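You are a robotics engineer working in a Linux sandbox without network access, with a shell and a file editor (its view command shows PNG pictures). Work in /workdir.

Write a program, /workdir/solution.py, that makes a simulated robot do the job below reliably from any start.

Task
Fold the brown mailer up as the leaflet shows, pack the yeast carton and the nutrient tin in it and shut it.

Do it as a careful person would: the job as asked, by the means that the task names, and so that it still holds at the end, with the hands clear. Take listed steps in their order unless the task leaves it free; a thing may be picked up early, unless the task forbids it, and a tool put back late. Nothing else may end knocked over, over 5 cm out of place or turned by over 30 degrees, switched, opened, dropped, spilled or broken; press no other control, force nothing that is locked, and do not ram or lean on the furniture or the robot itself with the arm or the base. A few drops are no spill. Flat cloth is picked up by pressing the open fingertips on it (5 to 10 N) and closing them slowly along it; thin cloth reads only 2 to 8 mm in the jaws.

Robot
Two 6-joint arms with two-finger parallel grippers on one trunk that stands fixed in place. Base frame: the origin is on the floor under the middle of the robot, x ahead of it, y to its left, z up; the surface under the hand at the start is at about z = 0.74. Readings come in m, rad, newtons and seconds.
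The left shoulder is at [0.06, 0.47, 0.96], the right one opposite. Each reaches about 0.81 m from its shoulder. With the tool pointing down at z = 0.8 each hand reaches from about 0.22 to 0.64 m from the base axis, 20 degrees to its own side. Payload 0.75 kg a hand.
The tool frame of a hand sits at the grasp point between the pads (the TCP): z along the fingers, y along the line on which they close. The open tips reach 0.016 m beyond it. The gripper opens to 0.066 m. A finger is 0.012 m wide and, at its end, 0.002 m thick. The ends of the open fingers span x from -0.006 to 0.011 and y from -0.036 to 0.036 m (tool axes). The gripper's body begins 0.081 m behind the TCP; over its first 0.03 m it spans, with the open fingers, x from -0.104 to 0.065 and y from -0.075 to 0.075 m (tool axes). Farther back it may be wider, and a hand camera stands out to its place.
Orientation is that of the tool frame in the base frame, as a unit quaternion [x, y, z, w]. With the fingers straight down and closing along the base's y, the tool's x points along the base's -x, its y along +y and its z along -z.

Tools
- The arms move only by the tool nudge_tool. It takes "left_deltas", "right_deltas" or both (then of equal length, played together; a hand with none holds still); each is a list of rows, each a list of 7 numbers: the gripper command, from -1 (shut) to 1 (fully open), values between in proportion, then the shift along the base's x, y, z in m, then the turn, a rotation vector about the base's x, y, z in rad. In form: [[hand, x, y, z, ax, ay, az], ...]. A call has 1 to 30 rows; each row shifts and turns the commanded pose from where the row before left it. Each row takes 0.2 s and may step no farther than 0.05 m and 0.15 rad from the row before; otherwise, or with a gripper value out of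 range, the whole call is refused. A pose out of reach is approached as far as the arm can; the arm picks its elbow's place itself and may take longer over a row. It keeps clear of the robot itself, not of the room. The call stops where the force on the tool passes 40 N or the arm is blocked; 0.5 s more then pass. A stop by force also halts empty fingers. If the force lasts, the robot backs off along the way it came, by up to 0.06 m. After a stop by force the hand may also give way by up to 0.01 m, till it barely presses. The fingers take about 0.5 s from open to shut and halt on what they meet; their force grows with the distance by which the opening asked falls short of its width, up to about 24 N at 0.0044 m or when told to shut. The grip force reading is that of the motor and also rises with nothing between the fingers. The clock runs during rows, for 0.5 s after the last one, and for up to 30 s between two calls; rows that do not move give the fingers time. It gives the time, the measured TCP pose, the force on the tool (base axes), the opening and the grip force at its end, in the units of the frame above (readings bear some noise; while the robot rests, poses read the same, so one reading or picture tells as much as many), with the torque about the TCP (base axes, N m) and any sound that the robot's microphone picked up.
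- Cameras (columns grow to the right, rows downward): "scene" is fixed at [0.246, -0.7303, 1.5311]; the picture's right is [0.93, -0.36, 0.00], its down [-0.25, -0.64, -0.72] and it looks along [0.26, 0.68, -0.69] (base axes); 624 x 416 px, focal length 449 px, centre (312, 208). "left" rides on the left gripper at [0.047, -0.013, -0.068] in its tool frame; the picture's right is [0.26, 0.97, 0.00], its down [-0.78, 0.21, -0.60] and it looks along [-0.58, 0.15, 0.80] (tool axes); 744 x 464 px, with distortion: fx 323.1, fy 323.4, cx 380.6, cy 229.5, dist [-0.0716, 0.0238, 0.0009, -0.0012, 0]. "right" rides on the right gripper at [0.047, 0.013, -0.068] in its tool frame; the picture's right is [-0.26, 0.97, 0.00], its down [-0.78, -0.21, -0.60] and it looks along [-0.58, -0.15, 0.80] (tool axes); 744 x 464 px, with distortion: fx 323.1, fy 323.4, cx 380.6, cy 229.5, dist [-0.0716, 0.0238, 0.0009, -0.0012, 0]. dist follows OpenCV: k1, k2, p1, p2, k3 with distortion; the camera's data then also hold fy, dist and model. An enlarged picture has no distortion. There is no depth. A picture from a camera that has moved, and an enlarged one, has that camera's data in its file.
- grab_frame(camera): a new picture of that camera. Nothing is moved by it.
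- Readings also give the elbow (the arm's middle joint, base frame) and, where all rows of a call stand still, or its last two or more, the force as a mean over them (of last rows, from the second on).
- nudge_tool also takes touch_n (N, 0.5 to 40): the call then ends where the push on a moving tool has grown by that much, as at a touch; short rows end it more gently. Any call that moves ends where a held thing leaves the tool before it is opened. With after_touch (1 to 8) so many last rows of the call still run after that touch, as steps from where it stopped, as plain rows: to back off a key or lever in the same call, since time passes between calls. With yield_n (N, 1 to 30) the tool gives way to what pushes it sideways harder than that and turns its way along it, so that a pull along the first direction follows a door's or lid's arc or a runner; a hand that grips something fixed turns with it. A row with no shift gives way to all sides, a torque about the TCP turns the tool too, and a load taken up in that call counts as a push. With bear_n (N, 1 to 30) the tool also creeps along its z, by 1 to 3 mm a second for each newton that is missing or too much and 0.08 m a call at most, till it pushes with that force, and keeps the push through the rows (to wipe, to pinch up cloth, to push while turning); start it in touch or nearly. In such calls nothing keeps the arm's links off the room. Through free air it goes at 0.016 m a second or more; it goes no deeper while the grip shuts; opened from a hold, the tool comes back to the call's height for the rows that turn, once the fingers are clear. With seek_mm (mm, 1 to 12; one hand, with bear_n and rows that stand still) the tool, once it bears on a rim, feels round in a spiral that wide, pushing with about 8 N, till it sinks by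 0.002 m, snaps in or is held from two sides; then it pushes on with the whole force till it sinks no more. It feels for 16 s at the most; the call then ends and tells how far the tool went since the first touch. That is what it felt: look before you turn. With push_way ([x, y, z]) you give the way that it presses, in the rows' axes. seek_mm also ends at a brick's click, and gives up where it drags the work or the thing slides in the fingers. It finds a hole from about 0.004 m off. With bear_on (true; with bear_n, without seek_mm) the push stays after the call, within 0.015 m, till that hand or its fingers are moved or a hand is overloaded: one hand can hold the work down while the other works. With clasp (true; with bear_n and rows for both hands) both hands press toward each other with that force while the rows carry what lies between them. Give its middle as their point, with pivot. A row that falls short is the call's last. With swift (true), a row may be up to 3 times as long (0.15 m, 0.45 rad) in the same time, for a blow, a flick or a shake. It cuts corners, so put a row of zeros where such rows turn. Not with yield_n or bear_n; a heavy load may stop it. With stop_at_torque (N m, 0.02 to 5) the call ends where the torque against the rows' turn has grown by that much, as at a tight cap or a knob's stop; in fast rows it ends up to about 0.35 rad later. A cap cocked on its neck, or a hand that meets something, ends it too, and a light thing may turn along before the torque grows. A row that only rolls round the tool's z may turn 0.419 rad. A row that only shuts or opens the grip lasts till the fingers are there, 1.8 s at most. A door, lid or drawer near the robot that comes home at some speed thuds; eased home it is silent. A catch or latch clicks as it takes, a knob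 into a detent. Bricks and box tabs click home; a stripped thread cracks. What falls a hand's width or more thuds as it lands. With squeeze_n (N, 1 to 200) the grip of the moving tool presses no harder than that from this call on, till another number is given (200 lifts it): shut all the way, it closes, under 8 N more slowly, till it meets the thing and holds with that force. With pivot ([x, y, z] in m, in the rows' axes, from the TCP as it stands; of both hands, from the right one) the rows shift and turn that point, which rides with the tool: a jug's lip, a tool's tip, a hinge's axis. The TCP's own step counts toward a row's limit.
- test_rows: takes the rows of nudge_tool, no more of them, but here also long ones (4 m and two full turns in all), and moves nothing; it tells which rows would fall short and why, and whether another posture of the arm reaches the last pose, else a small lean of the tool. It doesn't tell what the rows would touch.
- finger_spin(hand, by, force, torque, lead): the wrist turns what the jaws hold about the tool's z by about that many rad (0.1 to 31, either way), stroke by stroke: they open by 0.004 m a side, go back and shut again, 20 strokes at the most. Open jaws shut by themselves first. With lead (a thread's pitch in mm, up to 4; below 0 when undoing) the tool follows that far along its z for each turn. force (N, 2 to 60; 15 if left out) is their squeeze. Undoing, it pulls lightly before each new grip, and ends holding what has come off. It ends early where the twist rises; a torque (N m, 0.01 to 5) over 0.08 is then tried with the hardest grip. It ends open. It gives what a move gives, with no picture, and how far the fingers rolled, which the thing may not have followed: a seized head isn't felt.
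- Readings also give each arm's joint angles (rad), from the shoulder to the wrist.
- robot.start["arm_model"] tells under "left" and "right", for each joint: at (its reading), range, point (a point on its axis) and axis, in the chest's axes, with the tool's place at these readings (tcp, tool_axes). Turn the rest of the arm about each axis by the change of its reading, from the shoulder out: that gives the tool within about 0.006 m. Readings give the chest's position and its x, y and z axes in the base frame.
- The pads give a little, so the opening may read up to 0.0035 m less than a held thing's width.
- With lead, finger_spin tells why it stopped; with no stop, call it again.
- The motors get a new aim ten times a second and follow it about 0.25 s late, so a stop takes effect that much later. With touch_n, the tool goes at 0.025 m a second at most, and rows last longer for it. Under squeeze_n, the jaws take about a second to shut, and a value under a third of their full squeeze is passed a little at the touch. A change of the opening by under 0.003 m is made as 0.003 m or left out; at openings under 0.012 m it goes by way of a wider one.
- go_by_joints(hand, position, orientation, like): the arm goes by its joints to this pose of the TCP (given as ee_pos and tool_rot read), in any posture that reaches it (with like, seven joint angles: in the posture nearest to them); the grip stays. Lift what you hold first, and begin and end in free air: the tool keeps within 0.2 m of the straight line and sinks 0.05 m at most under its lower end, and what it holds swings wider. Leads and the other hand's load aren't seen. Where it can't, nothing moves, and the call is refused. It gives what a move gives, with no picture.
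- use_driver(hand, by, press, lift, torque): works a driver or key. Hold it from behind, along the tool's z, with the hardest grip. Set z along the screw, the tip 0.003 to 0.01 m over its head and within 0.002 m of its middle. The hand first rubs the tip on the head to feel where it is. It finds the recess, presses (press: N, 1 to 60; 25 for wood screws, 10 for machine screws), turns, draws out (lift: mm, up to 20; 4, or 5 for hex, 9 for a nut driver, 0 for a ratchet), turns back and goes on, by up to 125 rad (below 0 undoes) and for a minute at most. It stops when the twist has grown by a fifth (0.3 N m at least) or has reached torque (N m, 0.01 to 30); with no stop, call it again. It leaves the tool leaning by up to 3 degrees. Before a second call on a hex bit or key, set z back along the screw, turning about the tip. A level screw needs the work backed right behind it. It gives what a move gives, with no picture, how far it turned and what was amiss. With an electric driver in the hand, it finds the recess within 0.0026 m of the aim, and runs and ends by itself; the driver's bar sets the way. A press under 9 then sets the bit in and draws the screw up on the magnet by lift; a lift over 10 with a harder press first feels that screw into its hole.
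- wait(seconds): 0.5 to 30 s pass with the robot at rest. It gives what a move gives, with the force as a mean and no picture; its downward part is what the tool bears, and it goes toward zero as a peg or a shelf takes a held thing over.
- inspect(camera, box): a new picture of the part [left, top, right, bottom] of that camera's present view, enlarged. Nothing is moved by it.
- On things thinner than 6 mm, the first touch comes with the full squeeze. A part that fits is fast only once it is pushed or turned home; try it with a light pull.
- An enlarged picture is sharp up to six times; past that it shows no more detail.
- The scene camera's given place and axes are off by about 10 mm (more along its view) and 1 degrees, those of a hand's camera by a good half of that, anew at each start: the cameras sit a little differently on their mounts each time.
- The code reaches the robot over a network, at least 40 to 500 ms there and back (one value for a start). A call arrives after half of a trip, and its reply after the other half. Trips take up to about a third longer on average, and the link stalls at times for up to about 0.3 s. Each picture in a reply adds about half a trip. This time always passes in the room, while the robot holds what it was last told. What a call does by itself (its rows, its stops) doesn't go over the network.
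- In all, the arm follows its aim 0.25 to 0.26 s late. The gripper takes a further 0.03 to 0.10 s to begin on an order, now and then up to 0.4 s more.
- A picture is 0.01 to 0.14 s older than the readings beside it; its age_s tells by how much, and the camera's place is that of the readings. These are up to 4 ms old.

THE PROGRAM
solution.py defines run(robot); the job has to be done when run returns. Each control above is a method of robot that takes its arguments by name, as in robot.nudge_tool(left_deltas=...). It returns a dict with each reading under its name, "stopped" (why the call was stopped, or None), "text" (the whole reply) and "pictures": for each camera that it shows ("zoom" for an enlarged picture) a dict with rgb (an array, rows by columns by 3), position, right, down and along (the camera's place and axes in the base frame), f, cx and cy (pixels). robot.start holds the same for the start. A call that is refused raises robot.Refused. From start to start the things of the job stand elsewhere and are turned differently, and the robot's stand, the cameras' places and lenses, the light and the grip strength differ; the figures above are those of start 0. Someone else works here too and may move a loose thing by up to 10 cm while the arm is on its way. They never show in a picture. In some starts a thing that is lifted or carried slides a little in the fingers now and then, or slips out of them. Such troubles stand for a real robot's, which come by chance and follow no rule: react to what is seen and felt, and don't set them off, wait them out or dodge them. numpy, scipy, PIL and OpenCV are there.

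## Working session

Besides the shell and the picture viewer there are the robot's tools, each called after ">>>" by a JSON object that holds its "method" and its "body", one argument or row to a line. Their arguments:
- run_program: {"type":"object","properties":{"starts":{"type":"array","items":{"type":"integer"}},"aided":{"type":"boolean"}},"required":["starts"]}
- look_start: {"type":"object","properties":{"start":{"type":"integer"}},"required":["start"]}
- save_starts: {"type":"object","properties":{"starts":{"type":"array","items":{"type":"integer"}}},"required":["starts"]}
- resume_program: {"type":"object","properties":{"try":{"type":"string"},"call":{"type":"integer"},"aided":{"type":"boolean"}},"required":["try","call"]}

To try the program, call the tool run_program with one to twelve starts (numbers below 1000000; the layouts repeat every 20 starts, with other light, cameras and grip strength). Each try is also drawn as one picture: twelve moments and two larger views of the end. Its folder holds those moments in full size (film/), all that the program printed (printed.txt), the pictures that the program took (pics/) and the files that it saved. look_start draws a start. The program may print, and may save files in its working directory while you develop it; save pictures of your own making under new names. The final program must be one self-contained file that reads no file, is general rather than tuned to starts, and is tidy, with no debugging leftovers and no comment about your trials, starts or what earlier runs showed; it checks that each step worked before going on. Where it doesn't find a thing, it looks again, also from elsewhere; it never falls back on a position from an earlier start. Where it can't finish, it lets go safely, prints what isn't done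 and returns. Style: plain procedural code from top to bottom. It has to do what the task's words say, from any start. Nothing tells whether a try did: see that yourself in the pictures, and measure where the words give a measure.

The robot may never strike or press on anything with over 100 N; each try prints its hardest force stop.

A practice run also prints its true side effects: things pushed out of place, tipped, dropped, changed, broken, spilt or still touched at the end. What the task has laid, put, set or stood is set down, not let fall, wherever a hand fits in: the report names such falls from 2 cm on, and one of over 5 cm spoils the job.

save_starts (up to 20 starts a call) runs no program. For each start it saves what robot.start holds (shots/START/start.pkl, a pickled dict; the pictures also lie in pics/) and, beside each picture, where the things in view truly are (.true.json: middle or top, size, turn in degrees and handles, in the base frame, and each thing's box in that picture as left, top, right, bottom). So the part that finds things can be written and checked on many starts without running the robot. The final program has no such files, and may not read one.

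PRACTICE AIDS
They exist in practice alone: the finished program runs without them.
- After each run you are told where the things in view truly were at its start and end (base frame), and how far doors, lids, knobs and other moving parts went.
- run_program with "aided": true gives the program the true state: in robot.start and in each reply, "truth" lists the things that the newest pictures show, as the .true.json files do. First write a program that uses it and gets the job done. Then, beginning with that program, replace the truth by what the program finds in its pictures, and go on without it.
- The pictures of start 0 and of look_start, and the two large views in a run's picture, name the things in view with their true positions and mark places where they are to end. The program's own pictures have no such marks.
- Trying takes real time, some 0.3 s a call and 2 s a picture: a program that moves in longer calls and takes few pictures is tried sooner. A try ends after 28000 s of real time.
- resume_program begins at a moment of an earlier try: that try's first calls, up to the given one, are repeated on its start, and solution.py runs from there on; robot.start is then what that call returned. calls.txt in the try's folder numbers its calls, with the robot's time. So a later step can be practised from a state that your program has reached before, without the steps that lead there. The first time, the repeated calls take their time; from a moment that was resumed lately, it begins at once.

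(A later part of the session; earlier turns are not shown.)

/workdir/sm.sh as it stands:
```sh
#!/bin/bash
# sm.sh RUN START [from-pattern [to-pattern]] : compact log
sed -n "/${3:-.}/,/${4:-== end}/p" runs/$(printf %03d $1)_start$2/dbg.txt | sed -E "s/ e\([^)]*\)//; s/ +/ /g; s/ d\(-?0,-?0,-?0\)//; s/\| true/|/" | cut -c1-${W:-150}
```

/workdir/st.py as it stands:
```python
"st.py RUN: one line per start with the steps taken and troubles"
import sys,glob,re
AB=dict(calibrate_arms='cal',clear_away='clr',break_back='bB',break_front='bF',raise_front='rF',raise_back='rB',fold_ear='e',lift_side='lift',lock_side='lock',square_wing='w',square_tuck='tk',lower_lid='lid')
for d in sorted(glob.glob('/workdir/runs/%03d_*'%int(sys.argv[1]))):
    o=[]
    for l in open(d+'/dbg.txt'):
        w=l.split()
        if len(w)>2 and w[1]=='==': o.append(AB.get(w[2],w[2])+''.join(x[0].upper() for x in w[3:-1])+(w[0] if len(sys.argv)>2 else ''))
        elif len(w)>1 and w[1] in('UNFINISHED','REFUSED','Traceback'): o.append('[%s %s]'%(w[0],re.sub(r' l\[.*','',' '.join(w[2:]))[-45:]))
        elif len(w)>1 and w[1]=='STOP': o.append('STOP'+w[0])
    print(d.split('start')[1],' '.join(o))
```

```bash
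cd /workdir && cat src/e_fold.py src/f_lid.py
```

```text
# ---------------------------------------------------------------- ways to fold

def finger_skin():
    """Points on the shut fingers, measured from their tip."""
    ring = np.array([(a, b) for a in np.linspace(-1, 1, 7) for b in np.linspace(-1, 1, 5) if max(abs(a), abs(b)) == 1])
    return np.vstack([np.c_[ring * (0.006 + 0.33 * back, 0.0025 + 0.31 * back), np.full(len(ring), -back)]
                      for back in np.arange(0, 0.066, 0.001)])


SKIN = finger_skin()


def panel_pose(name, folds):
    rotations, shifts = panel_poses(S.place, {**S.fold, **folds})
    return rotations[NAMES.index(name)], shifts[NAMES.index(name)]


def between(keys, step):
    """Rows of numbers between the key rows, at most step apart in their first column."""
    keys = np.array(keys, float)
    rows = [np.linspace(a, b, int(abs(b[0] - a[0]) / step) + 2)[1:] for a, b in zip(keys, keys[1:])]
    return np.vstack([keys[:1]] + rows)


def sprung(top):
    """The fold at which a crease rests after it has been held at top."""
    return 0.62 * (top - 5.5)


def hold(hand, u, v, heading, lean=(0, 0), gap=OPEN, force=16):
    """Press the mailer on the table with the tips of the open fingers."""
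    down = dict(p=spot(u, v, BOARD + 0.006 * sin(np.hypot(*lean))), R=grip_pose(heading, lean), gap=gap)
    arrive(hand, dict(down, p=down["p"] - 0.09 * down["R"][:, 2]), dict(p=down["p"] + 0.01 * UP, step=0.02), within=0.002)
    move(hand, dict(down, step=0.004), dict(load=pressing(force)))


def work(hand, *stops, rest=0, **options):
    """Move one hand while the other, which holds the mailer down, braces against its push."""
    points, held, braces = route(hand, *stops), S.arm[OTHER[hand]].goal, []
    for point in points:
        push = point["load"] + pushing(point["load"][:3], point["p"] - held["p"]) * (0, 0, 0, 1, 1, 1)
        braces.append(dict(held, fold=None, load=np.where((1, 1, 0, 0, 0, 1), -0.7 * push, held["load"])))
    return follow({hand: points, OTHER[hand]: braces}, rest, **options)


def let_go(hand):
    goal = S.arm[hand].goal
    move(hand, dict(load=NO_LOAD), dict(p=goal["p"] - 0.07 * goal["R"][:, 2], step=0.02))


def lever(hand):
    """Break the front wall's crease: one finger presses inside it, the other takes the cut edge, and the hand tips over.
    The arm adds to the bite, so that the inner finger does not slide into the crease."""
    edge = np.array([-0.1217, 0.072, 0])

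    def posed(angle, weight, bite=0, lifting=0, gap=None):
        R, t = panel_pose("front", {"front": angle})
        pad = spot(*edge + (OPEN - 0.002, 0, BOARD)) + 0.002 * sin(angle) * UP
        span = R @ (edge - 0.0012 * UP) + t - pad
        half = span / np.linalg.norm(span) * (gap or np.linalg.norm(span)) / 2
        load = pushing(box_axes() @ (bite, 0, -weight), -half) + pushing(lifting * R[:, 2], half)
        return dict(p=pad + half, R=grip_pose(-90, (-np.degrees(np.arcsin(span[2] / np.linalg.norm(span))), 0)), gap=gap or 0.045, load=load, fold={"front": angle})

    flat = posed(0, 0, gap=OPEN)
    arrive(hand, lifted(flat, 0.07), lifted(flat, 0.03, step=0.02), within=0.003)
    glance(hand)
    flat = posed(0, 0, gap=OPEN)
    arrive(hand, lifted(flat, 0.007, step=0.01))
    move(hand, dict(flat, step=0.003), posed(0, 14, gap=OPEN))
    move(hand, posed(0, 14, 5), rest=7, squeeze_n=8)
    move(hand, *[posed(angle, 14, 5, np.interp(angle, (0, 10, 30), (1, 4, 2))) for angle in np.r_[1.5, 3, 6, 10:46:5]], rest=2)
    end = posed(45, 0, gap=OPEN)
    move(hand, dict(gap=OPEN), end, backed(end, 0.03, step=0.006), lifted(end, 0.1, R=flat["R"], step=0.03), squeeze_n=200)
    S.fold["front"] = 18


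def pry(hand, crease, panel, edge, way, facing, bite, top):
    """Raise a panel: the closing finger bites on its cut edge, along way, and lifts it by friction."""
    way = np.r_[way, 0] / np.linalg.norm(way)

    def rim(angle):
        R, t = panel_pose(panel, {crease: angle})
        return R @ np.r_[edge, -BOARD / 2] + t

    def posed(angle, gap, force, clear=0.004):
        tool = grip_pose(np.degrees(np.arctan2(way[1], way[0])) + facing, 10 * way[:2])
        inward = box_axes() @ (way * cos(10) + UP * sin(10))
        toe = rim(angle) + under * tool[:, 2] - clear * box_axes() @ way
        return dict(p=toe + inward * OPEN / 2, R=tool, gap=gap, load=pushing(box_axes() @ force, -inward * OPEN / 2), fold={crease: angle})

    under = 0
    beside = posed(S.fold[crease], OPEN, 0 * UP)
    arrive(hand, dict(beside, p=beside["p"] + 0.06 * UP), dict(p=beside["p"] + 0.03 * UP, step=0.02), within=0.003)
    glance(hand, {crease: 4})
    start = S.fold[crease]
    under = np.clip(rim(start)[2] - TABLE, 0, 0.018)
    beside = posed(start, OPEN, 0 * UP)
    arrive(hand, backed(beside, 0.02 + under), backed(beside, 0.006 + under, step=0.01), within=0.0015)
    move(hand, dict(beside, step=0.003), posed(start, OPEN, -4 * UP * (under < 0.004)), rest=1, squeeze_n=bite / 2)
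    work(hand, posed(start, 0.03, 0.5 * bite * way), rest=8)
    top = top if under > 0.004 else 32
    for part in np.array_split(np.r_[start + 1, start + 2, np.arange(start + 4, top + 1, 4)], 1 + (top > 40)):
        work(hand, *[dict(posed(angle, 0.03, 0.5 * bite * way + UP), step=0.005) for angle in part], rest=3)
    move(hand, {}, rest=18 * (top > 40))
    work(hand, *[posed(angle, OPEN, 0 * UP, 0.008) for angle in np.linspace(top, 0.5 * top, 5)], squeeze_n=200)
    move(hand, dict(p=S.arm[hand].goal["p"] + box_axes() @ (0, 0.05 * SIDE[hand], 0.02), step=0.02))
    S.fold[crease] = 8 if top < 40 else 24


def sweep(hand, crease, panel, edge, heading, bite, end, sway=(0, 0), deep=0.012, way=None):
    """Raise a panel with the pad of one open finger, first by friction on its cut edge, then from behind."""
    start, length = S.fold[crease], (edge - PANELS[crease].crease[:2]) @ PANELS[crease].way[:2]
    way = -PANELS[crease].way if way is None else np.r_[way, 0]
    first = np.clip(length * sin(start) - 0.001, 0, deep)

    def posed(angle, force, clear=0.0):
        R, t = panel_pose(panel, {crease: angle})
        tilt = np.interp(angle, (40, 90), (8, 0))
        aslant = np.interp(angle, (50, 150), sway)
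        tool = grip_pose(heading, (tilt * way + aslant * np.cross(UP, way))[:2])
        inward = box_axes() @ (way * cos(tilt) + UP * sin(tilt))
        under = np.interp(angle, (45, 90), (first, max(deep, 0.015))) * (-tool[:, 2] if angle + tilt < 90 else -R @ way)
        toe = R @ np.r_[edge, -BOARD / 2] + t - under - clear * box_axes() @ way + 0.005 * abs(sin(aslant)) * UP
        return dict(p=toe + inward * OPEN / 2, R=tool, gap=OPEN, load=pushing(box_axes() @ force, -inward * OPEN / 2), fold={crease: angle})

    beside = posed(start, 0 * UP, 0.005 + 0.3 * first)
    arrive(hand, backed(beside, 0.07), backed(beside, 0.008, step=0.02), within=0.002)
    work(hand, dict(beside, step=0.003), dict(posed(start, 0 * UP, 0.002), step=0.003))
    for a0, a1 in ((0, 100), (100, 170)):
        if a0 < end and a1 > start:
            work(hand, *[posed(angle, bite * (np.interp(angle, (15, 45), (1, 0.7)) * way + np.interp(angle, (0, 10, 40, 90, 150), (0, 0.5, 0.3, 0, -0.8)) * UP))
                 for angle in np.linspace(max(a0, start), min(end, a1), 16)[1:]], rest=2)
    move(hand, {}, rest=20 * (end > 60))
    back = [posed(angle, 0 * UP, 0.004) for angle in np.linspace(end, 0.5 * end, 6)]
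    work(hand, *back, dict(p=back[-1]["p"] + 0.08 * UP, step=0.02))
    S.fold[crease] = sprung(end - 10)


def pinching(panel, folds, at, toward, facing):
    """The hand's pose with a panel between its pads: the tips at a point of the flat blank, the fingers pointing toward."""
    R, t = panel_pose(panel, folds)
    y, z = facing * UP, np.array([cos(toward), sin(toward), 0])
    return dict(p=R @ np.r_[at, 0] + t, R=R @ np.c_[np.cross(y, z), y, z], fold=folds)


def pinch(hand, panel, at, toward, facing, loose, as_if={}):
    """Take a standing panel between the pads, the hand turned as if the folds were as given."""
    R = pinching(panel, as_if, at, toward, facing)["R"]
    before = backed(dict(pinching(panel, {}, at, toward, facing), R=R), 0.045, gap=0.03)
    arrive(hand, dict(before, p=before["p"] + 0.06 * UP), before, within=0.003)
    glance(hand, loose)
    arrive(hand, dict(pinching(panel, {}, at, toward, facing), R=R, step=0.01), within=0.0015)
    move(hand, dict(gap=0), rest=4)


def unpinch(hand, back=0.025):
    move(hand, dict(load=NO_LOAD), dict(gap=0.024), rest=3)
    free = backed(S.arm[hand].goal, back)
    move(hand, dict(free, step=0.015), dict(p=free["p"] + 0.06 * UP))


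def twist(hand, panel, at, toward, facing, top):
    """Pinch a flap, turn it about its crease, hold it there to set, and ease it back to where it rests."""
    def posed(angle):
        return pinching(panel, {panel: angle}, at, toward, facing)

    pinch(hand, panel, at, toward, facing, {PANELS[panel].parent: 3, panel: 5})
    move(hand, *map(posed, np.linspace(S.fold[panel], top, 24)), rest=18)
    move(hand, *map(posed, np.linspace(top, sprung(top), 9)))
    unpinch(hand)
    S.fold[panel] = sprung(top)


def hold_front(hand):
    """Hold the tray down by its front wall, which is set upright by it."""
    grip = (-0.097, SIDE[hand] * 0.04), -SIDE[hand] * 28, -SIDE[hand]
    pinch(hand, "front", *grip, {"front": 4}, {"front": 92})
    move(hand, dict(pinching("front", {"front": 90}, *grip), step=0.004), dict(load=pressing(12)))


def drag_tray(place):
    """Take the mailer by its standing front wall and slide it over the table."""
    start, grip = S.place, ((-0.1, 0.03), -15, -1)
    pinch("left", "front", *grip, {"front": 4}, {"front": 90})
    S.place = place
    move("left", dict(pinching("front", {"front": 90}, *grip), step=0.008, place=(start + place) / 2), dict(place=place), rest=2)
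    settle("left", within=0.002)
    unpinch("left")


def slide_blank(place):
    """Press the flat blank with both hands and slide it over the table. It trails the fingers, so they go a little farther."""
    start = S.place
    holds = {hand: turn(-UP * start[2] / 2) @ (max(-0.02, 0.3 - start[0]), s * 0.1, BOARD) for hand, s in SIDE.items()}
    follow({hand: route(hand, dict(p=spot(*holds[hand]) + 0.07 * UP, R=attitude(0, (0, -s * 8)), gap=0),
                        dict(p=spot(*holds[hand]) + 0.015 * UP)) for hand, s in SIDE.items()}, rest=2)
    settle(*HANDS, within=0.003)
    stops = {hand: [dict(p=spot(*holds[hand]), step=0.004, place=start), dict(load=pressing(10))] for hand in HANDS}
    count = int(max(np.linalg.norm(place[:2] - start[:2]) / 0.006, abs(start[2]) / 0.04)) + 1
    for share in np.linspace(0, 1.08, count + 1)[1:]:
        S.place = start + (place - start) * share
        for hand in HANDS:
            way = spot(*holds[hand]) - stops[hand][0]["p"]
            stops[hand].append(dict(p=spot(*holds[hand]), load=pressing(10) + pushing(6 * way / (np.linalg.norm(way) + 0.003)), place=S.place))
    follow({hand: route(hand, *stops[hand]) for hand in HANDS}, rest=2)
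    follow({hand: route(hand, dict(load=NO_LOAD), dict(p=spot(*holds[hand]) + 0.07 * UP, step=0.015, place=place)) for hand in HANDS})
    S.place = place


def bring(place):
    for slack in (1, 1, 1.3, 1.6, 2):
        if np.all(np.abs(S.place - place) < slack * np.array([0.008, 0.015, 0.05])):
            return
        (slide_blank if S.fold["front"] < 60 else drag_tray)(place)
        examine()
    raise Unfinished("the mailer would not slide into reach")


def hold_back(hand):
    """Hold the back wall upright, and the tray down, by the ear on the hand's own side."""
    s, ear = SIDE[hand], hand + " back ear"
    grip = (0.089, s * 0.131), 180 + s * 37, s
    pinch(hand, ear, *grip, {"back": 5, ear: 5}, {"back": 88})
    move(hand, dict(pinching(ear, {"back": 90, ear: 78}, *grip), step=0.004), dict(load=pressing(12)))


def against(panel, folds, at, R):
    """Where the tip of the shut fingers is when they touch the panel's outer face, with the tip over the point at."""
    axes, t = panel_pose(panel, folds)
    skin = SKIN @ R.T @ axes + np.r_[at, 0]
    over = panel_at(skin) == NAMES.index(panel)
    return axes @ np.r_[at, -skin[over, 2].max(initial=0) - BOARD / 2] + t, axes[:, 2]


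def push(hand, panel, at, R, top, force):
    """Fold a flap further with the shut fingers, hold it there to set, and ease it back."""
    def posed(angle, clear=0.0):
        p, inward = against(panel, {panel: angle}, at, R)
        return dict(p=p - clear * inward, R=R, gap=0, load=pushing(force * inward * (clear == 0)), fold={panel: angle})

    beside = backed(posed(S.fold[panel], 0.009), 0.04)
    arrive(hand, dict(beside, p=beside["p"] + 0.06 * UP), beside, within=0.003)
    glance(hand, {PANELS[panel].parent: 3, panel: 8})
    arrive(hand, dict(posed(S.fold[panel], 0.009), step=0.02), within=0.002)
    work(hand, *map(posed, np.linspace(S.fold[panel], top, 18)), rest=18)
    back = [posed(angle, 0.006) for angle in np.linspace(top, 0.55 * top, 8)]
    free = backed(back[-1], 0.04, step=0.02)
    work(hand, *back, free, dict(p=free["p"] + 0.06 * UP))
    S.fold[panel] = sprung(top)


def side_pose(hand, v, z, lean, gap):
    """The pose with the pad of the finger on the hand's own side ending at (v, z), the hand leant to that side."""
    s = SIDE[hand]
    middle = spot(-0.032, s * (v - cos(lean) * gap / 2), z + sin(lean) * gap / 2)
    return dict(p=middle, R=box_axes() @ attitude(0, (0, -s * lean)) @ turn((0, np.radians(-10 * (hand == "right")), 0)), gap=gap)


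def side_folds(hand, wall, slope, bow):
    """A side's folds, from the outer wall's angle, the inner wall's slope and the fold of its own crease."""
    return {hand + " outer": wall, hand + " top": slope - wall - bow, hand + " inner": bow}


def side_point(hand, folds, v):
    """Where a point of the inner wall's underside is, as (v, z) on the hand's own side."""
    R, t = panel_pose(hand + " inner", folds)
    return ((R @ (0, SIDE[hand] * v, -BOARD / 2) + t - spot(0, 0)) @ box_axes() * (0, SIDE[hand], 1))[1:]


def at_tab(hand, folds, lean, under, gap, clear=0.0, force=(0, 0)):
    """The pose with the outer finger's pad on the tab's edge, its tip under past it, pushing with force (inward, up)."""
    toe = side_point(hand, folds, 0.2218) - under * np.array([sin(lean), cos(lean)]) + (clear, 0)
    return dict(side_pose(hand, *toe, lean, gap), fold=folds, load=pushing(box_axes() @ (0, -SIDE[hand] * force[0], force[1])))


def pry_side(hand):
    """Bite on the tab of the flat inner wall and lift it by friction, so that it rests off the table."""
    beside = at_tab(hand, {}, 12, 0, OPEN, 0.004)
    arrive(hand, backed(beside, 0.09), backed(beside, 0.04), within=0.003)
    glance(hand)
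    beside = at_tab(hand, {}, 12, 0, OPEN, 0.004)
    arrive(hand, backed(beside, 0.007, step=0.015), within=0.0015)
    move(hand, dict(beside, step=0.003), at_tab(hand, {}, 12, 0, OPEN, 0.004, (0, -4)), rest=1, squeeze_n=4)
    work(hand, dict(at_tab(hand, {}, 12, 0, OPEN, 0.004, (4, 0)), gap=0.034), rest=8)
    keys = between([(0, 0, 0, 12, 0.058), (34, 4, 15, 14, 0.056), (49, 4, 16, 20, 0.045), (66, 4, 14, 32, 0.04)], 2)
    for part in np.array_split(keys, 2):
        work(hand, *[dict(at_tab(hand, side_folds(hand, wall, slope, bow), lean, 0, gap, force=(3, 1)), gap=0.034, step=0.005)
                     for slope, wall, bow, lean, gap in part], rest=1)
    move(hand, {}, rest=10)
    move(hand, dict(gap=OPEN), squeeze_n=200)
    move(hand, dict(backed(at_tab(hand, side_folds(hand, 0, 35, 5), 20, 0, OPEN, 0.006), 0.03), step=0.01))
    S.fold.update(side_folds(hand, 3, 13, 0))


def raise_side(hand):
    """Sweep the inner wall up, pinch it, and draw the outer wall upright by it."""
    outer, top, inner = (f"{hand} {name}" for name in ("outer", "top", "inner"))
    arrive(hand, backed(at_tab(hand, {}, 15, 0, OPEN, 0.006), 0.04), within=0.003)
    glance(hand, {top: 12})
    if side_point(hand, {}, 0.2218)[1] < 0.003:
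        raise Unfinished("the side fell back flat")
    wall, bow, slope = S.fold[outer], S.fold[inner], S.fold[outer] + S.fold[top] + S.fold[inner]

    def posed(slope, lean, under, gap, wall=wall, **more):
        return at_tab(hand, side_folds(hand, wall, slope, bow), lean, under, gap, **more)

    under = np.clip(side_point(hand, {}, 0.2218)[1] - 0.002, 0, 0.016)
    beside = posed(slope, 15, under, OPEN, clear=0.006)
    arrive(hand, backed(beside, under + 0.008, step=0.015), within=0.002)
    move(hand, dict(beside, step=0.004))
    work(hand, *[posed(*key, force=(1.5, 0.5)) for key in between([(slope, 15, under, OPEN), (max(slope, 48) + 1, 20, 0.018, 0.045), (max(slope, 68) + 2, 20, 0.026, 0.016)], 3)], rest=1)
    move(hand, dict(posed(70, 20, 0.026, BOARD), gap=0), rest=4)
    if S.reply[hand + "_finger_gap"] < 0.0008:
        raise Unfinished("the inner wall was missed")
    work(hand, *[dict(posed(70 + angle * 0.18, 20 - angle * 0.18, 0.026, BOARD, angle, force=(1.5 * sin(angle), 1.5 * cos(angle))), gap=0)
                 for angle in np.linspace(wall, 80, 18)], rest=8)
    move(hand, *[dict(posed(slope, 90 - slope, 0.026, BOARD, angle), gap=0) for angle, slope in np.linspace((80, 84), (44, 70), 6)])
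    move(hand, dict(gap=0.03), rest=3)
    move(hand, backed(S.arm[hand].goal, 0.045, step=0.015))
    S.fold.update(side_folds(hand, 35, 58, 10))


def roll(hand):
    """Push the inner wall over with one finger while the other backs the outer wall, then shut the jaws on both."""
    s, (outer, top, inner) = SIDE[hand], (f"{hand} {name}" for name in ("outer", "top", "inner"))

    def leading(v, z, lean, gap):
        middle = spot(-0.018, s * (v + cos(lean) * gap / 2), z - sin(lean) * gap / 2)
        return dict(p=middle, R=box_axes() @ attitude(180, (0, -s * lean)) @ turn((0, np.radians(10), 0)), gap=gap)

    S.heard = ""
    first = leading(*side_point(hand, {}, 0.2218) + (0.018, -0.02), 3, OPEN)
    above = dict(first, p=first["p"] + 0.06 * UP)
    arrive(hand, dict(above, R=grip_pose(-s * 90)), above, first, within=0.003)
    keys = ((0.100, 0.100, 8, OPEN, 75, 15, 5), (0.072, 0.100, 13, OPEN, 90, 20, 10), (0.053, 0.087, 16, OPEN, 90, 45, 18), (0.044, 0.070, 18, OPEN, 90, 64, 20),
            (0.040, 0.053, 15, 0.058, 90, 83, 20), (0.045, 0.032, 8, 0.051, 90, 93, 35), (0.056, 0.020, 3, 0.039, 90, 93, 52), (0.067, 0.015, 0, 0.028, 90, 93, 68))
    work(hand, *[dict(leading(*key), step=0.006, fold={outer: a, top: b, inner: c}) for *key, a, b, c in keys])
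    move(hand, dict(leading(0.085, 0.018, 0, 0.01), gap=0.004, step=0.004, fold={top: 80, inner: 100}), rest=3)
    move(hand, dict(gap=0.016), rest=2)
    move(hand, dict(gap=0), rest=6, squeeze_n=13)
    move(hand, dict(p=S.arm[hand].goal["p"] - 0.005 * UP, load=pressing(12), step=0.002), rest=2)
    move(hand, dict(load=NO_LOAD), squeeze_n=200)
    move(hand, dict(gap=0.04), rest=2)
    S.fold.update(dict.fromkeys((outer, top, inner), 90))
    ridge = leading(0.0868, 0.064, 0, 0)
    move(hand, dict(leading(0.069, 0.085, 0, 0.04), step=0.015), dict(gap=0), rest=2)
    arrive(hand, dict(ridge, p=ridge["p"] + 0.008 * UP), within=0.002)
    move(hand, dict(ridge, step=0.004), dict(load=pressing(24)), rest=3)
    move(hand, dict(load=NO_LOAD), dict(p=ridge["p"] + 0.03 * UP), dict(p=spot(-0.04, s * 0.17, 0.15)), dict(R=grip_pose(-s * 90)))
    if S.heard.count("click") < 2:
        S.fold.update({outer: 55, top: 55, inner: 37})
    else:
        S.fold.update({"front": 89, "back": 88, hand + " front ear": 90, hand + " back ear": 90})


def fold_wing(hand, top=160):
    """Pinch a wing and turn it square to the lid, then push it on with the outer finger, so that it rests square."""
    s, wing = SIDE[hand], hand + " wing"
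    grip = (0.193, s * 0.118), 180 + s * 25, -s
    pinch(hand, wing, *grip, {"lid": 4})
    lid = S.fold["lid"]
    move(hand, *[pinching(wing, {wing: angle, "lid": slant}, *grip) for angle, slant in np.linspace((S.fold[wing], lid), (92, max(lid, 9)), 16)])
    R = S.arm[hand].goal["R"]

    def pushed(angle, gap=0.04):
        folds = {wing: angle, "lid": lid + 12 * min(0, cos(angle))}
        axes, t = panel_pose(wing, folds)
        inward = box_axes() @ (0.006 * min(0, cos(angle)), -s * gap / 2, 0)
        return dict(p=axes @ np.r_[grip[0], -BOARD / 2] + t + inward, R=R, gap=gap, fold=folds)

    move(hand, dict(gap=0.012), pushed(92))
    work(hand, *map(pushed, np.linspace(92, top, 12)), rest=18)
    work(hand, *map(pushed, np.linspace(top, 75, 9)))
    free = backed(S.arm[hand].goal, 0.05, step=0.02)
    move(hand, free, dict(p=free["p"] + box_axes() @ (-0.03, s * 0.06, 0.03)))
    S.fold.update({wing: sprung(top), "lid": lid})


def crease_tuck(hand):
    """Pinch the tuck flap and turn it square to the lid."""
    grip = (0.2544, SIDE[hand] * 0.02), 180, -SIDE[hand]
    pinch(hand, "tuck", *grip, {"lid": 4})
    lid = S.fold["lid"]
    work(hand, *[dict(pinching("tuck", {"tuck": angle, "lid": lid - 0.03 * angle}, *grip), load=pressing(2)) for angle in np.linspace(0, 88, 20)], rest=15)
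    work(hand, *[pinching("tuck", {"tuck": angle}, *grip) for angle in np.linspace(88, 42, 8)])
    unpinch(hand, 0.05)
    S.fold.update(tuck=42, lid=lid)


def hold_ridge(hand):
    """Press the tray on the table from outside: one fingertip on top of a side wall, the other against its face."""
    s = SIDE[hand]
    down = dict(p=spot(-0.025, s * 0.0895, 0.0605), R=grip_pose(0, (0, -s * 45)), gap=0.011)
    beside = down["p"] + box_axes() @ (0, s * 0.012, 0.004)
    arrive(hand, backed(dict(down, p=beside), 0.05), dict(p=beside, step=0.02))
    move(hand, dict(p=down["p"] + 0.004 * UP, step=0.004), dict(down, step=0.003), dict(load=pressing(16)))


def straddling(hand, lid, tuck, lean, force):
    """The pose with the front fingertip on the tuck flap, pushing toward the lid's crease, and the other one at the lid."""
    folds = {"lid": lid, "tuck": tuck}
    (axes, t), (lid_axes, lid_t) = panel_pose("tuck", folds), panel_pose("lid", folds)
    R, across = grip_pose(-SIDE[hand] * 90, (lean, 0)), box_axes() @ (cos(lean), 0, sin(lean))
    front = axes @ (np.interp(lid, (30, 66), (0.2814, 0.2774)), SIDE[hand] * 0.02, -BOARD / 2) + t
    strut = lid_axes @ (0.1228, SIDE[hand] * 0.02, 0) + lid_t - front
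    gap = ((lid_t - front) @ lid_axes[:, 2] - BOARD / 2) / (across @ lid_axes[:, 2]) + np.interp(lid, (10, 24), (0.012, 0.001))
    load = pushing(force * strut / np.linalg.norm(strut), -across * gap / 2) + pushing(np.interp(lid, (20, 30), (0, 1.5)) * lid_axes[:, 2], across * gap / 2)
    return dict(p=front + across * gap / 2, R=R, gap=gap, fold=folds, load=load)


def shut_lid(hand):
    """One fingertip folds the tuck flap and leads it inside the front wall, the other pushes the lid down after it."""
    def on_lid(lid, lean, gap, force=0):
        axes, t = panel_pose("lid", {"lid": lid})
        p = axes @ (0.205, SIDE[hand] * 0.02, -BOARD / 2) + t - box_axes() @ (cos(lean), 0, sin(lean)) * gap / 2
        return dict(p=p, R=grip_pose(-SIDE[hand] * 90, (lean, 0)), gap=gap, load=pressing(force), fold={"lid": lid, "tuck": 90 + (90 - lid) * 0.4})

    lid, tuck = S.fold["lid"], S.fold["tuck"]
    first = straddling(hand, lid, tuck - 6, 10, 0)
    arrive(hand, backed(first, 0.045), backed(first, 0.004), within=0.0015)
    keys = np.array([(0, lid, tuck - 6, 10, 0), (3, lid, tuck + 10, 8, 3), (12, lid + 2, 80, 4, 4), (20, max(lid + 4, 22), 100, 0, 4),
                     (30, 44, 110, 6, 3), (35, 54, 114, 14, 3), (39, 62, 115, 19, 3), (43, 69, 113, 22, 3), (44, 70, 112, 22, 3)])
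    trail = np.zeros(3)
    for leg in (keys[:5], keys[4:6], keys[5:7], keys[6:8], keys[7:]):
        poses = [straddling(hand, *key[1:]) for key in between(leg, 1)[1:]]
        work(hand, *[dict(pose, p=pose["p"] + trail) for pose in poses], rest=1)
        trail = np.clip(trail + 0.7 * (poses[-1]["p"] - true_pose(hand)[0]), -0.01, 0.01)
    work(hand, dict(on_lid(73, 20, 0.064, 2), step=0.005), *[on_lid(angle, 12, OPEN, 3) for angle in np.linspace(77, 91, 6)], on_lid(91, 12, OPEN, 6), rest=15)
    let_go(hand)
    S.fold.update(lid=90, tuck=90)
```

```bash
cd /workdir && cat src/g_goods.py src/h_job.py
```

```text
# ---------------------------------------------------------------- the goods

# Each one's hand, shape, width between the jaws, berth (u, v) in the tray and a place on the table clear of the folding.
GOODS = {
    "yeast carton": SimpleNamespace(
        hand="left", shape=box_corners((-0.0425, 0.0425), (-0.025, 0.025), (0, 0.018)), width=0.05, berth=(0.004, 0.032), aside=(0.37, 0.455)),
    "nutrient tin": SimpleNamespace(
        hand="right", shape=np.array([(x, y, z) for x, y in arc(0, 0, 0.026, 0, 345, 24) for z in (0, 0.019)]), width=0.052,
        berth=(0.004, -0.031), aside=(0.32, -0.33))}
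COMPASS = np.array(arc(0, 0, 1, 0, 345, 24))
PACKING_LEAN = 19  # keeps the hand off the standing lid


def colour_mask(view, name):
    rgb = cv2.blur(np.float32(view.rgb), (3, 3)) + 6
    r, g, b = np.moveaxis(rgb / np.median((rgb / rgb[..., 1:2])[view.card == 0], 0), -1, 0)
    mask = (g > 1.22 * r) & (g > 1.15 * b) if name == "yeast carton" else (r > 1.6 * g) & (g - b < 0.22 * (r - g))
    return cv2.morphologyEx(mask.astype(np.uint8), cv2.MORPH_CLOSE, np.ones((3, 3)))


def patches_in(view, name):
    """The patches of the thing's colour on the table, largest first: their pixels, place and the size of a pixel there."""
    count, labels, sizes, middles = cv2.connectedComponentsWithStats(colour_mask(view, name))
    patches = []
    for label in 1 + np.argsort(-sizes[1:, cv2.CC_STAT_AREA])[:8]:
        ray = rays_through(view, middles[label])[0]
        depth = (TABLE + 0.012 - view.origin[2]) / ray[2]
        (x, y, _), scale = view.origin + depth * ray, depth / view.K[0, 0]
        if depth > 0 and 0.1 < x < 0.75 and abs(y) < 0.57 and sizes[label, cv2.CC_STAT_AREA] * scale ** 2 > 0.0002:
            patches.append(SimpleNamespace(points=np.argwhere(labels == label)[:, ::-1], at=(x, y), scale=scale))
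    return patches


def good_in(view, name):
    """The place (x, y, turn) at which the thing's shape fits a patch of its colour, or None."""
    def misses(x):
        corners = pixels(view, GOODS[name].shape @ turn(UP * x[2]).T + (x[0], x[1], TABLE))
        return ((corners @ COMPASS.T).max(0) - np.sum(rim * COMPASS, 1))[free] * patch.scale

    for patch in patches_in(view, name):
        rim = patch.points[np.argmax(patch.points @ COMPASS.T, 0)]
        free = pick(view.hidden, rim + 3 * COMPASS, outside=1) == 0
        if free.sum() > 14:
            fit = min((least_squares(misses, np.r_[patch.at, yaw], x_scale=(1, 1, 20), max_nfev=30) for yaw in (0, 1, 2)), key=lambda fit: fit.cost)
            if np.mean(fit.fun ** 2) < 0.0025 ** 2:
                return fit.x
    return None


def find_good(name):
    """Look where the thing was seen last, then over the mailer and along its side of the table, following any glimpse of its colour."""
    hand = GOODS[name].hand
    s = SIDE[hand]
    likely = [S.goods[name][:2]] if name in S.goods else [patch.at for patch in patches_in(look("scene"), name)[:1]]
    for x, y in likely + [(0.4, 0.32 * s), S.place[:2], (0.28, 0.42 * s), (0.5, 0.2 * s)]:
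        for distance in (0.34, 0.38):
            bearing = np.interp(x, (0.36, 0.46), (80, 30))
            move(hand, viewing(hand, np.array([np.clip(x, 0.3, 0.5), y, TABLE]), -s * bearing, distance), rest=4)
            view = look(hand)
            seen, patches = good_in(view, name), patches_in(view, name)
            if seen is not None:
                S.goods[name] = seen
                return
            if not patches:
                break
            x, y = patches[0].at
    raise Unfinished(f"the {name} was not found")


def leeway(hand, pose):
    """How well a pose keeps off the joints' limits, the arm's full stretch and the robot's stand; 1 is ample."""
    arm = S.arm[hand]
    try:
        q = posture(arm, pose["p"], pose["R"])
    except Unfinished:
        return -1
    body = np.vstack(hand_hulls(OPEN)[:3]) @ pose["R"].T + pose["p"]
    return min(4 * min(*(q - arm.limits[:, 0]), *(arm.limits[:, 1] - q), q[2] - 0.35, q[4] - 0.15), 40 * (body[:, 0].min() - 0.172), 1)


def grasping(x, y, heading, lean):
    return dict(p=np.array([x, y, TABLE + 0.006]), R=turn(UP * np.radians(heading)) @ attitude(0, (-lean, 0)))


def choose_grasp(name):
    """Heading and lean with which to take the thing; the lean for packing and a hand turned from the leaflet come first."""
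    hand, (x, y, yaw) = GOODS[name].hand, S.goods[name]
    headings = np.degrees(yaw) + np.array([0, 180]) if name == "yeast carton" else (150, 90, 0)
    return max(((heading, lean) for lean in (PACKING_LEAN, 0, 30) for heading in headings), key=lambda way: leeway(hand, grasping(x, y, *way)))


def take(name):
    """Grip the thing gently, after a last look from just above it. Returns the hand's lean."""
    hand = GOODS[name].hand
    heading, lean = choose_grasp(name)
    near = backed(grasping(*S.goods[name][:2], heading, lean), 0.09, gap=OPEN)
    arrive(hand, lifted(near, 0.08), near, within=0.003)
    seen = good_in(look(hand), name)
    if seen is None or np.linalg.norm(seen[:2] - S.goods[name][:2]) > 0.03:
        raise Unfinished(f"the {name} is not where it was")
    if name == "yeast carton":
        heading += (np.degrees(seen[2]) - heading + 90) % 180 - 90
    grasp = grasping(*seen[:2], heading, lean)
    arrive(hand, backed(grasp, 0.025), within=0.0015)
    arrive(hand, dict(grasp, step=0.008), within=0.0015)
    move(hand, dict(gap=0), rest=8, squeeze_n=6)
    return lean


def carry(name, *stops):
    hand = GOODS[name].hand
    for stop in stops:
        if abs(S.reply[hand + "_finger_gap"] - GOODS[name].width) > 0.012:
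            raise Unfinished(f"the {name} is not in the hand")
        move(hand, stop, step=0.02, rest=1, carrying=True)
        S.goods[name][:2] = S.arm[hand].goal["p"][:2]


def put_down(name, pose):
    hand = GOODS[name].hand
    carry(name, lifted(pose, 0.012))
    settle(hand, within=0.002)
    carry(name, dict(pose, step=0.003), dict(load=pressing(2)))
    move(hand, dict(gap=GOODS[name].width + 0.006, load=NO_LOAD), rest=4)
    move(hand, backed(pose, 0.03, step=0.01), backed(pose, 0.13), squeeze_n=200)


def put_aside(name, lean):
    hand = GOODS[name].hand
    carry(name, lifted(S.arm[hand].goal, 0.012, step=0.004))
    put_down(name, grasping(*GOODS[name].aside, -SIDE[hand] * 90, lean))


def put_in_tray(name):
    """Carry the thing low to the tray's side, and only there lift it over the wall."""
    hand, (u, v) = GOODS[name].hand, GOODS[name].berth
    beside, over, berth = (grasping(*spot(*at)[:2], 180 + np.degrees(S.place[2]), PACKING_LEAN)
                           for at in ((u, SIDE[hand] * 0.22), (u - 0.012, v), (u, v)))
    carry(name, lifted(S.arm[hand].goal, 0.015, step=0.004), lifted(beside, 0.015), lifted(beside, 0.082), lifted(over, 0.082))
    settle(hand, within=0.002)
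    put_down(name, lifted(berth, BOARD))


def lies_in_tray(name):
    """Whether the thing lies on the tray's floor, clear of where the lid's wings and tuck flap go."""
    x, y, yaw = S.goods[name]
    u, v, _ = ((GOODS[name].shape @ turn(UP * yaw).T + (x, y, TABLE) - spot(0, 0)) @ box_axes()).T
    return u.min() > -0.051 and u.max() < 0.063 and np.abs(v).max() < 0.078


# ---------------------------------------------------------------- the job

def get_ready():
    """Calibrate the arms on the flat blank, put aside what lies in the way and slide the blank within reach."""
    S.place, S.fold, S.goods = NEAR_PLACE, dict.fromkeys(NAMES[1:], 0.0), {}
    for hand in HANDS:
        set_up_arm(hand)
    for hand in HANDS:
        take_post(hand, overlooking(hand, 60))
    calibrate_arms()
    for name in GOODS:
        clear_away(name)
    bring(NEAR_PLACE)
    calibrate_arms()


def clear_away(name):
    for _ in range(6):
        find_good(name)
        if abs(S.goods[name][1] - 0.1) > 0.335:
            return
        try:
            put_aside(name, take(name))
        except Unfinished:
            withdraw()
    raise Unfinished(f"the {name} lies in the way")


def fold_until(crease, least, step, *arguments):
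    """Repeat a step until the crease is seen to rest at that fold or more."""
    side = crease.split()[0]
    watched = [side + " outer", side + " top"] if crease.endswith(("outer", "inner")) else [crease]
    for _ in range(5):
        if S.fold[crease] >= least:
            return
        try:
            step(*arguments)
        except Unfinished:
            withdraw()
        examine(*watched)
    if S.fold[crease] < least:
        raise Unfinished(f"the {crease} panel would not stay folded")


def break_back():
    bring(NEAR_PLACE)
    hold("right", 0, 0.01, 90, (0, 25))
    pry("left", "back", "left wing", (0.2260, 0.105), (-0.944, -0.33), 90, 8, 58)
    let_go("right")


def break_front():
    bring(FAR_PLACE)
    hold("right", -0.04, -0.074, 0, (0, 32), 0)
    lever("left")
    let_go("right")


def raise_front():
    bring(FAR_PLACE)
    hold("right", 0, -0.19, -90, (0, 15))
    sweep("left", "front", "front", (-0.1217, -0.025), 90, 3, 156, (0, -15))
    let_go("right")


def raise_back():
    bring(FAR_PLACE)
    hold("right", 0, -0.19, -90, (0, 15))
    sweep("left", "back", "left wing", (0.2260, 0.105), 90, 1, 150, (18, 10), 0.02)
    let_go("right")


def fold_ear(hand, wall, place):
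    s, ear = SIDE[hand], f"{hand} {wall} ear"
    bring(place)
    hold(OTHER[hand], 0, -s * 0.135, s * 90, (0, s * 20), 0.05)
    if wall == "front":
        twist(hand, ear, (-0.0995, s * 0.132), s * 12, -s, 150)
    else:
        if S.fold[ear] < 40:
            push(hand, ear, (0.081, s * 0.136), grip_pose(-s * 90, (0, -s * 44)), 92, 2)
        push(hand, ear, (0.082, s * 0.136), grip_pose(-s * 90, (25, 14 * (hand == "right"))), 150, 1)
    let_go(OTHER[hand])


def lift_side(hand):
    bring(MID_PLACE)
    hold_front(OTHER[hand])
    if side_point(hand, {}, 0.2218)[1] < 0.01:
        pry_side(hand)
    raise_side(hand)
    unpinch(OTHER[hand])


def lock_side(hand):
    bring(MID_PLACE)
    (hold_back if hand == "left" else hold_front)(OTHER[hand])
    roll(hand)
    unpinch(OTHER[hand])


def fold_tray():
    fold_until("back", 18, break_back)
    fold_until("front", 11, break_front)
    fold_until("front", 78, raise_front)
    fold_until("back", 66, raise_back)
    for hand, wall, place in (("left", "back", NEAR_PLACE), ("right", "back", LEFT_PLACE), ("right", "front", MID_PLACE), ("left", "front", MID_PLACE)):
        fold_until(f"{hand} {wall} ear", 65, fold_ear, hand, wall, place)
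    for hand in HANDS:
        fold_until(hand + " outer", 28, lift_side, hand)
        fold_until(hand + " inner", 80, lock_side, hand)
    bring(MID_PLACE)


def pack(name):
    for _ in range(7):
        find_good(name)
        if lies_in_tray(name):
            return
        try:
            lean = take(name)
            if lean == PACKING_LEAN:
                put_in_tray(name)
            else:
                put_aside(name, lean)
        except Unfinished:
            withdraw()
        examine()
    raise Unfinished(f"the {name} does not lie in the tray")


def square_wing(hand):
    hold_ridge(OTHER[hand])
    fold_wing(hand)
    let_go(OTHER[hand])


def square_tuck():
    hold_ridge("right")
    crease_tuck("left")
    let_go("right")


def lower_lid():
    hold_ridge("right")
    shut_lid("left")
    let_go("right")


def close_mailer():
    for hand in ("right", "left"):
        fold_until(hand + " wing", 85, square_wing, hand)
    fold_until("tuck", 30, square_tuck)
    fold_until("lid", 86, lower_lid)


def run(robot):
    S.robot, S.reply = robot, robot.start
    open_steps = ["folding the mailer", *(f"packing the {name}" for name in GOODS), "shutting the lid"]
    try:
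        get_ready()
        fold_tray()
        open_steps.pop(0)
        for name in GOODS:
            pack(name)
            open_steps.pop(0)
        close_mailer()
        print("The mailer is folded, packed and shut.")
    except (Unfinished, robot.Refused) as trouble:
        withdraw()
        print(f"Not done: {', '.join(open_steps)} ({trouble}).")
```

```bash
cd /workdir; python3 st.py 56 n; W=170 ./sm.sh 56 24 '== lift_side' | head -90
```

```text
22 cal#2 clrYC#24 clrNT#45 cal#62 bB#84 bB#103 bF#124 rF#150 rB#167 eLB#188 eRB#221 eRF#256 eLF#295 liftL#313 lockL#352 liftR#382 lockR#445 STOP#459 STOP#473 [#473 nd was stopped on its way move:203 follow:197] packYC#487 packNT#524 wR#558 STOP#574 wL#578 [#612  mailer does not look as it should examine:68] end#617
23 cal#2 clrYC#24 clrNT#45 cal#74 bB#96 bB#119 bF#143 rF#164 rB#182 eLB#200 eRB#245 eRF#287 eLF#322 liftL#341 lockL#386 liftR#413 lockR#468 packYC#525 [#585 st carton was not found pack:119 find_good:69] end#590
24 cal#2 clrYC#24 clrNT#46 cal#63 bB#85 bB#109 bF#133 rF#164 rB#182 eLB#204 eRB#244 eRF#284 eLF#319 liftL#341 lockL#379 STOP#408 STOP#409 lockL#429 STOP#438 [#438 and was stopped on its way work:45 follow:197] lockL#446 STOP#460 [#460 and was stopped on its way work:45 follow:197] lockL#471 STOP#492 [#492 and was stopped on its way work:45 follow:197] lockL#500 STOP#512 [#512 and was stopped on its way work:45 follow:197] end#525
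26 cal#2 clrYC#24 clrNT#49 cal#60 bB#82 bB#105 bF#128 rF#155 rB#172 eLB#202 eRB#239 eRF#276 eLF#308 liftL#325 lockL#361 lockL#389 STOP#400 [#400 and was stopped on its way work:45 follow:197] lockL#408 STOP#416 [#416 and was stopped on its way work:45 follow:197] lockL#424 STOP#432 [#432 and was stopped on its way work:45 follow:197] lockL#440 STOP#448 [#448 and was stopped on its way work:45 follow:197] end#461
31 cal#2 clrYC#24 clrNT#43 cal#66 bB#88 bB#113 bF#136 rF#163 rB#181 eLB#202 eRB#240 eRF#278 eLF#307 liftL#326 lockL#364 liftR#393 lockR#440 packYC#465 [#509 st carton was not found pack:119 find_good:69] end#514
36 cal#2 clrYC#24 clrNT#57 STOP#63 end#68
#341 == lift_side left t=647
#344 glance F=85 n54/0.90 | @(361,94,1)
#350 glance n104/0.99 d(-4,2,1) | F=90 @(355,95,2)
#355 pry_side:289 l[-28 184 47]g41/2 lo=12 lt=14 li=12 @(355,94,2)
#357 pry_side:289 l[-29 164 80]g35/0 lo=30 li=9 @(355,94,2)
#363 glance lt=18 n78/0.68 d(0,1,-0) | lo=11 lt=2 li=1 @(355,95,2)
#367 raise_side:313 l[-30 161 46]g16/1 lo=32 lt=10 li=7 @(355,95,2)
#370 raise_side:317 l[-32 108 100]g2/33 lbe=83 lo=75 lt=2 li=4 ro=5 @(354,100,2) tilt5
#372 raise_side:319 l[-33 147 80]g2/33 lo=42 lt=7 li=16 @(353,100,2) tilt4
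#379 EXAM lo=35 lt=10 F=86 B=70 Lid=1 n696/0.84 | F=86 lo=36 li=11 ro=0 @(354,97,2)
#379 == lock_side left t=722
#382 glance F=86 n40/0.98 | @(354,97,2)
#395 EXAM F=86 B=69 Lid=1 n695/0.86 | @(364,92,0)
#397 glance B=73 rbe=84 n118/0.66 d(1,1,0) | @(364,92,0)
#408 STOP stopped in row 12 (left hand): the held thing left the tool; the commanded pose is now the measured one
#409 STOP stopped in row 1 (left hand): the held thing left the tool; the commanded pose is now the measured one
#411 roll:339 l[-13 79 22]g30/6 B=80 lfe=90 lbe=90 lo=89 lt=46 li=108 rbe=78 @(363,92,-1)
#424 roll:351 l[-41 169 152]g0/25 lfe=86 lo=49 lt=30 li=71 @(363,94,0)
#429 EXAM lo=49 lt=55 F=86 B=79 Lid=1 n548/0.78 | lbe=84 @(363,94,0)
#429 MISS lt=55(30) li=37(71)
#429 == lock_side left t=820
#433 glance B=83 rbe=82 n111/0.60 | @(363,94,0)
#438 STOP stopped in row 23 (left hand): the force on the tool passed its limit at 40 N (the readings are from after the stop); the commanded pose is now the me
#438 UNFINISHED a hand was stopped on its way work:45 follow:197 l[-15 70 72]g62/0 r[ 21 -100 32]g2/33
#438 WITHDRAW
#446 EXAM lo=50 lt=38 F=86 B=80 Lid=0 n539/0.70 | B=86 @(362,92,-2)
#446 == lock_side left t=855
#450 glance B=83 rbe=82 n114/0.64 | B=79 @(362,92,-2)
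#460 STOP stopped in row 23 (left hand): the force on the tool passed its limit at 45 N (the readings are from after the stop); the commanded pose is now the me
#460 UNFINISHED a hand was stopped on its way work:45 follow:197 l[-16 79 69]g61/0 r[ 23 -100 31]g2/32
#460 WITHDRAW
#471 EXAM lo=48 lt=55 F=79 B=80 Lid=-0 n612/0.81 | B=82 lo=46 lt=44 li=58 @(363,90,-3)
#471 MISS lt=55(44) li=71(58)
#471 == lock_side left t=898
#475 glance F=85 n36/1.00 | B=79 @(363,90,-3)
#484 EXAM F=86 B=78 Lid=-0 n549/0.74 | @(365,91,0)
#486 glance B=81 rbe=82 n110/0.62 | @(365,91,0)
#492 STOP stopped in row 23 (left hand): the force on the tool passed its limit at 40 N (the readings are from after the stop); the commanded pose is now the me
#492 UNFINISHED a hand was stopped on its way work:45 follow:197 l[-17 66 73]g61/0 r[ 23 -100 31]g2/33
#492 WITHDRAW
#500 EXAM lo=52 lt=46 F=86 B=80 Lid=-0 n543/0.72 | lo=52 @(365,91,-1)
#500 == lock_side left t=956
#502 glance B=84 rbe=81 n122/0.66 | @(365,91,-1)
#512 STOP stopped in row 22 (left hand): the force on the tool passed its limit at 42 N (the readings are from after the stop); the commanded pose is now the me
#512 UNFINISHED a hand was stopped on its way work:45 follow:197 l[-19 81 64]g61/1 r[ 24 -101 30]g2/33
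#512 WITHDRAW
#520 EXAM lo=41 lt=21 F=86 B=78 Lid=0 n595/0.74 | lo=40 lt=68 li=8 rfe=84 rbe=82 @(365,84,-1)
#520 MISS lt=21(68) li=58(8)
#520 WITHDRAW
#525 == end t=1001
```

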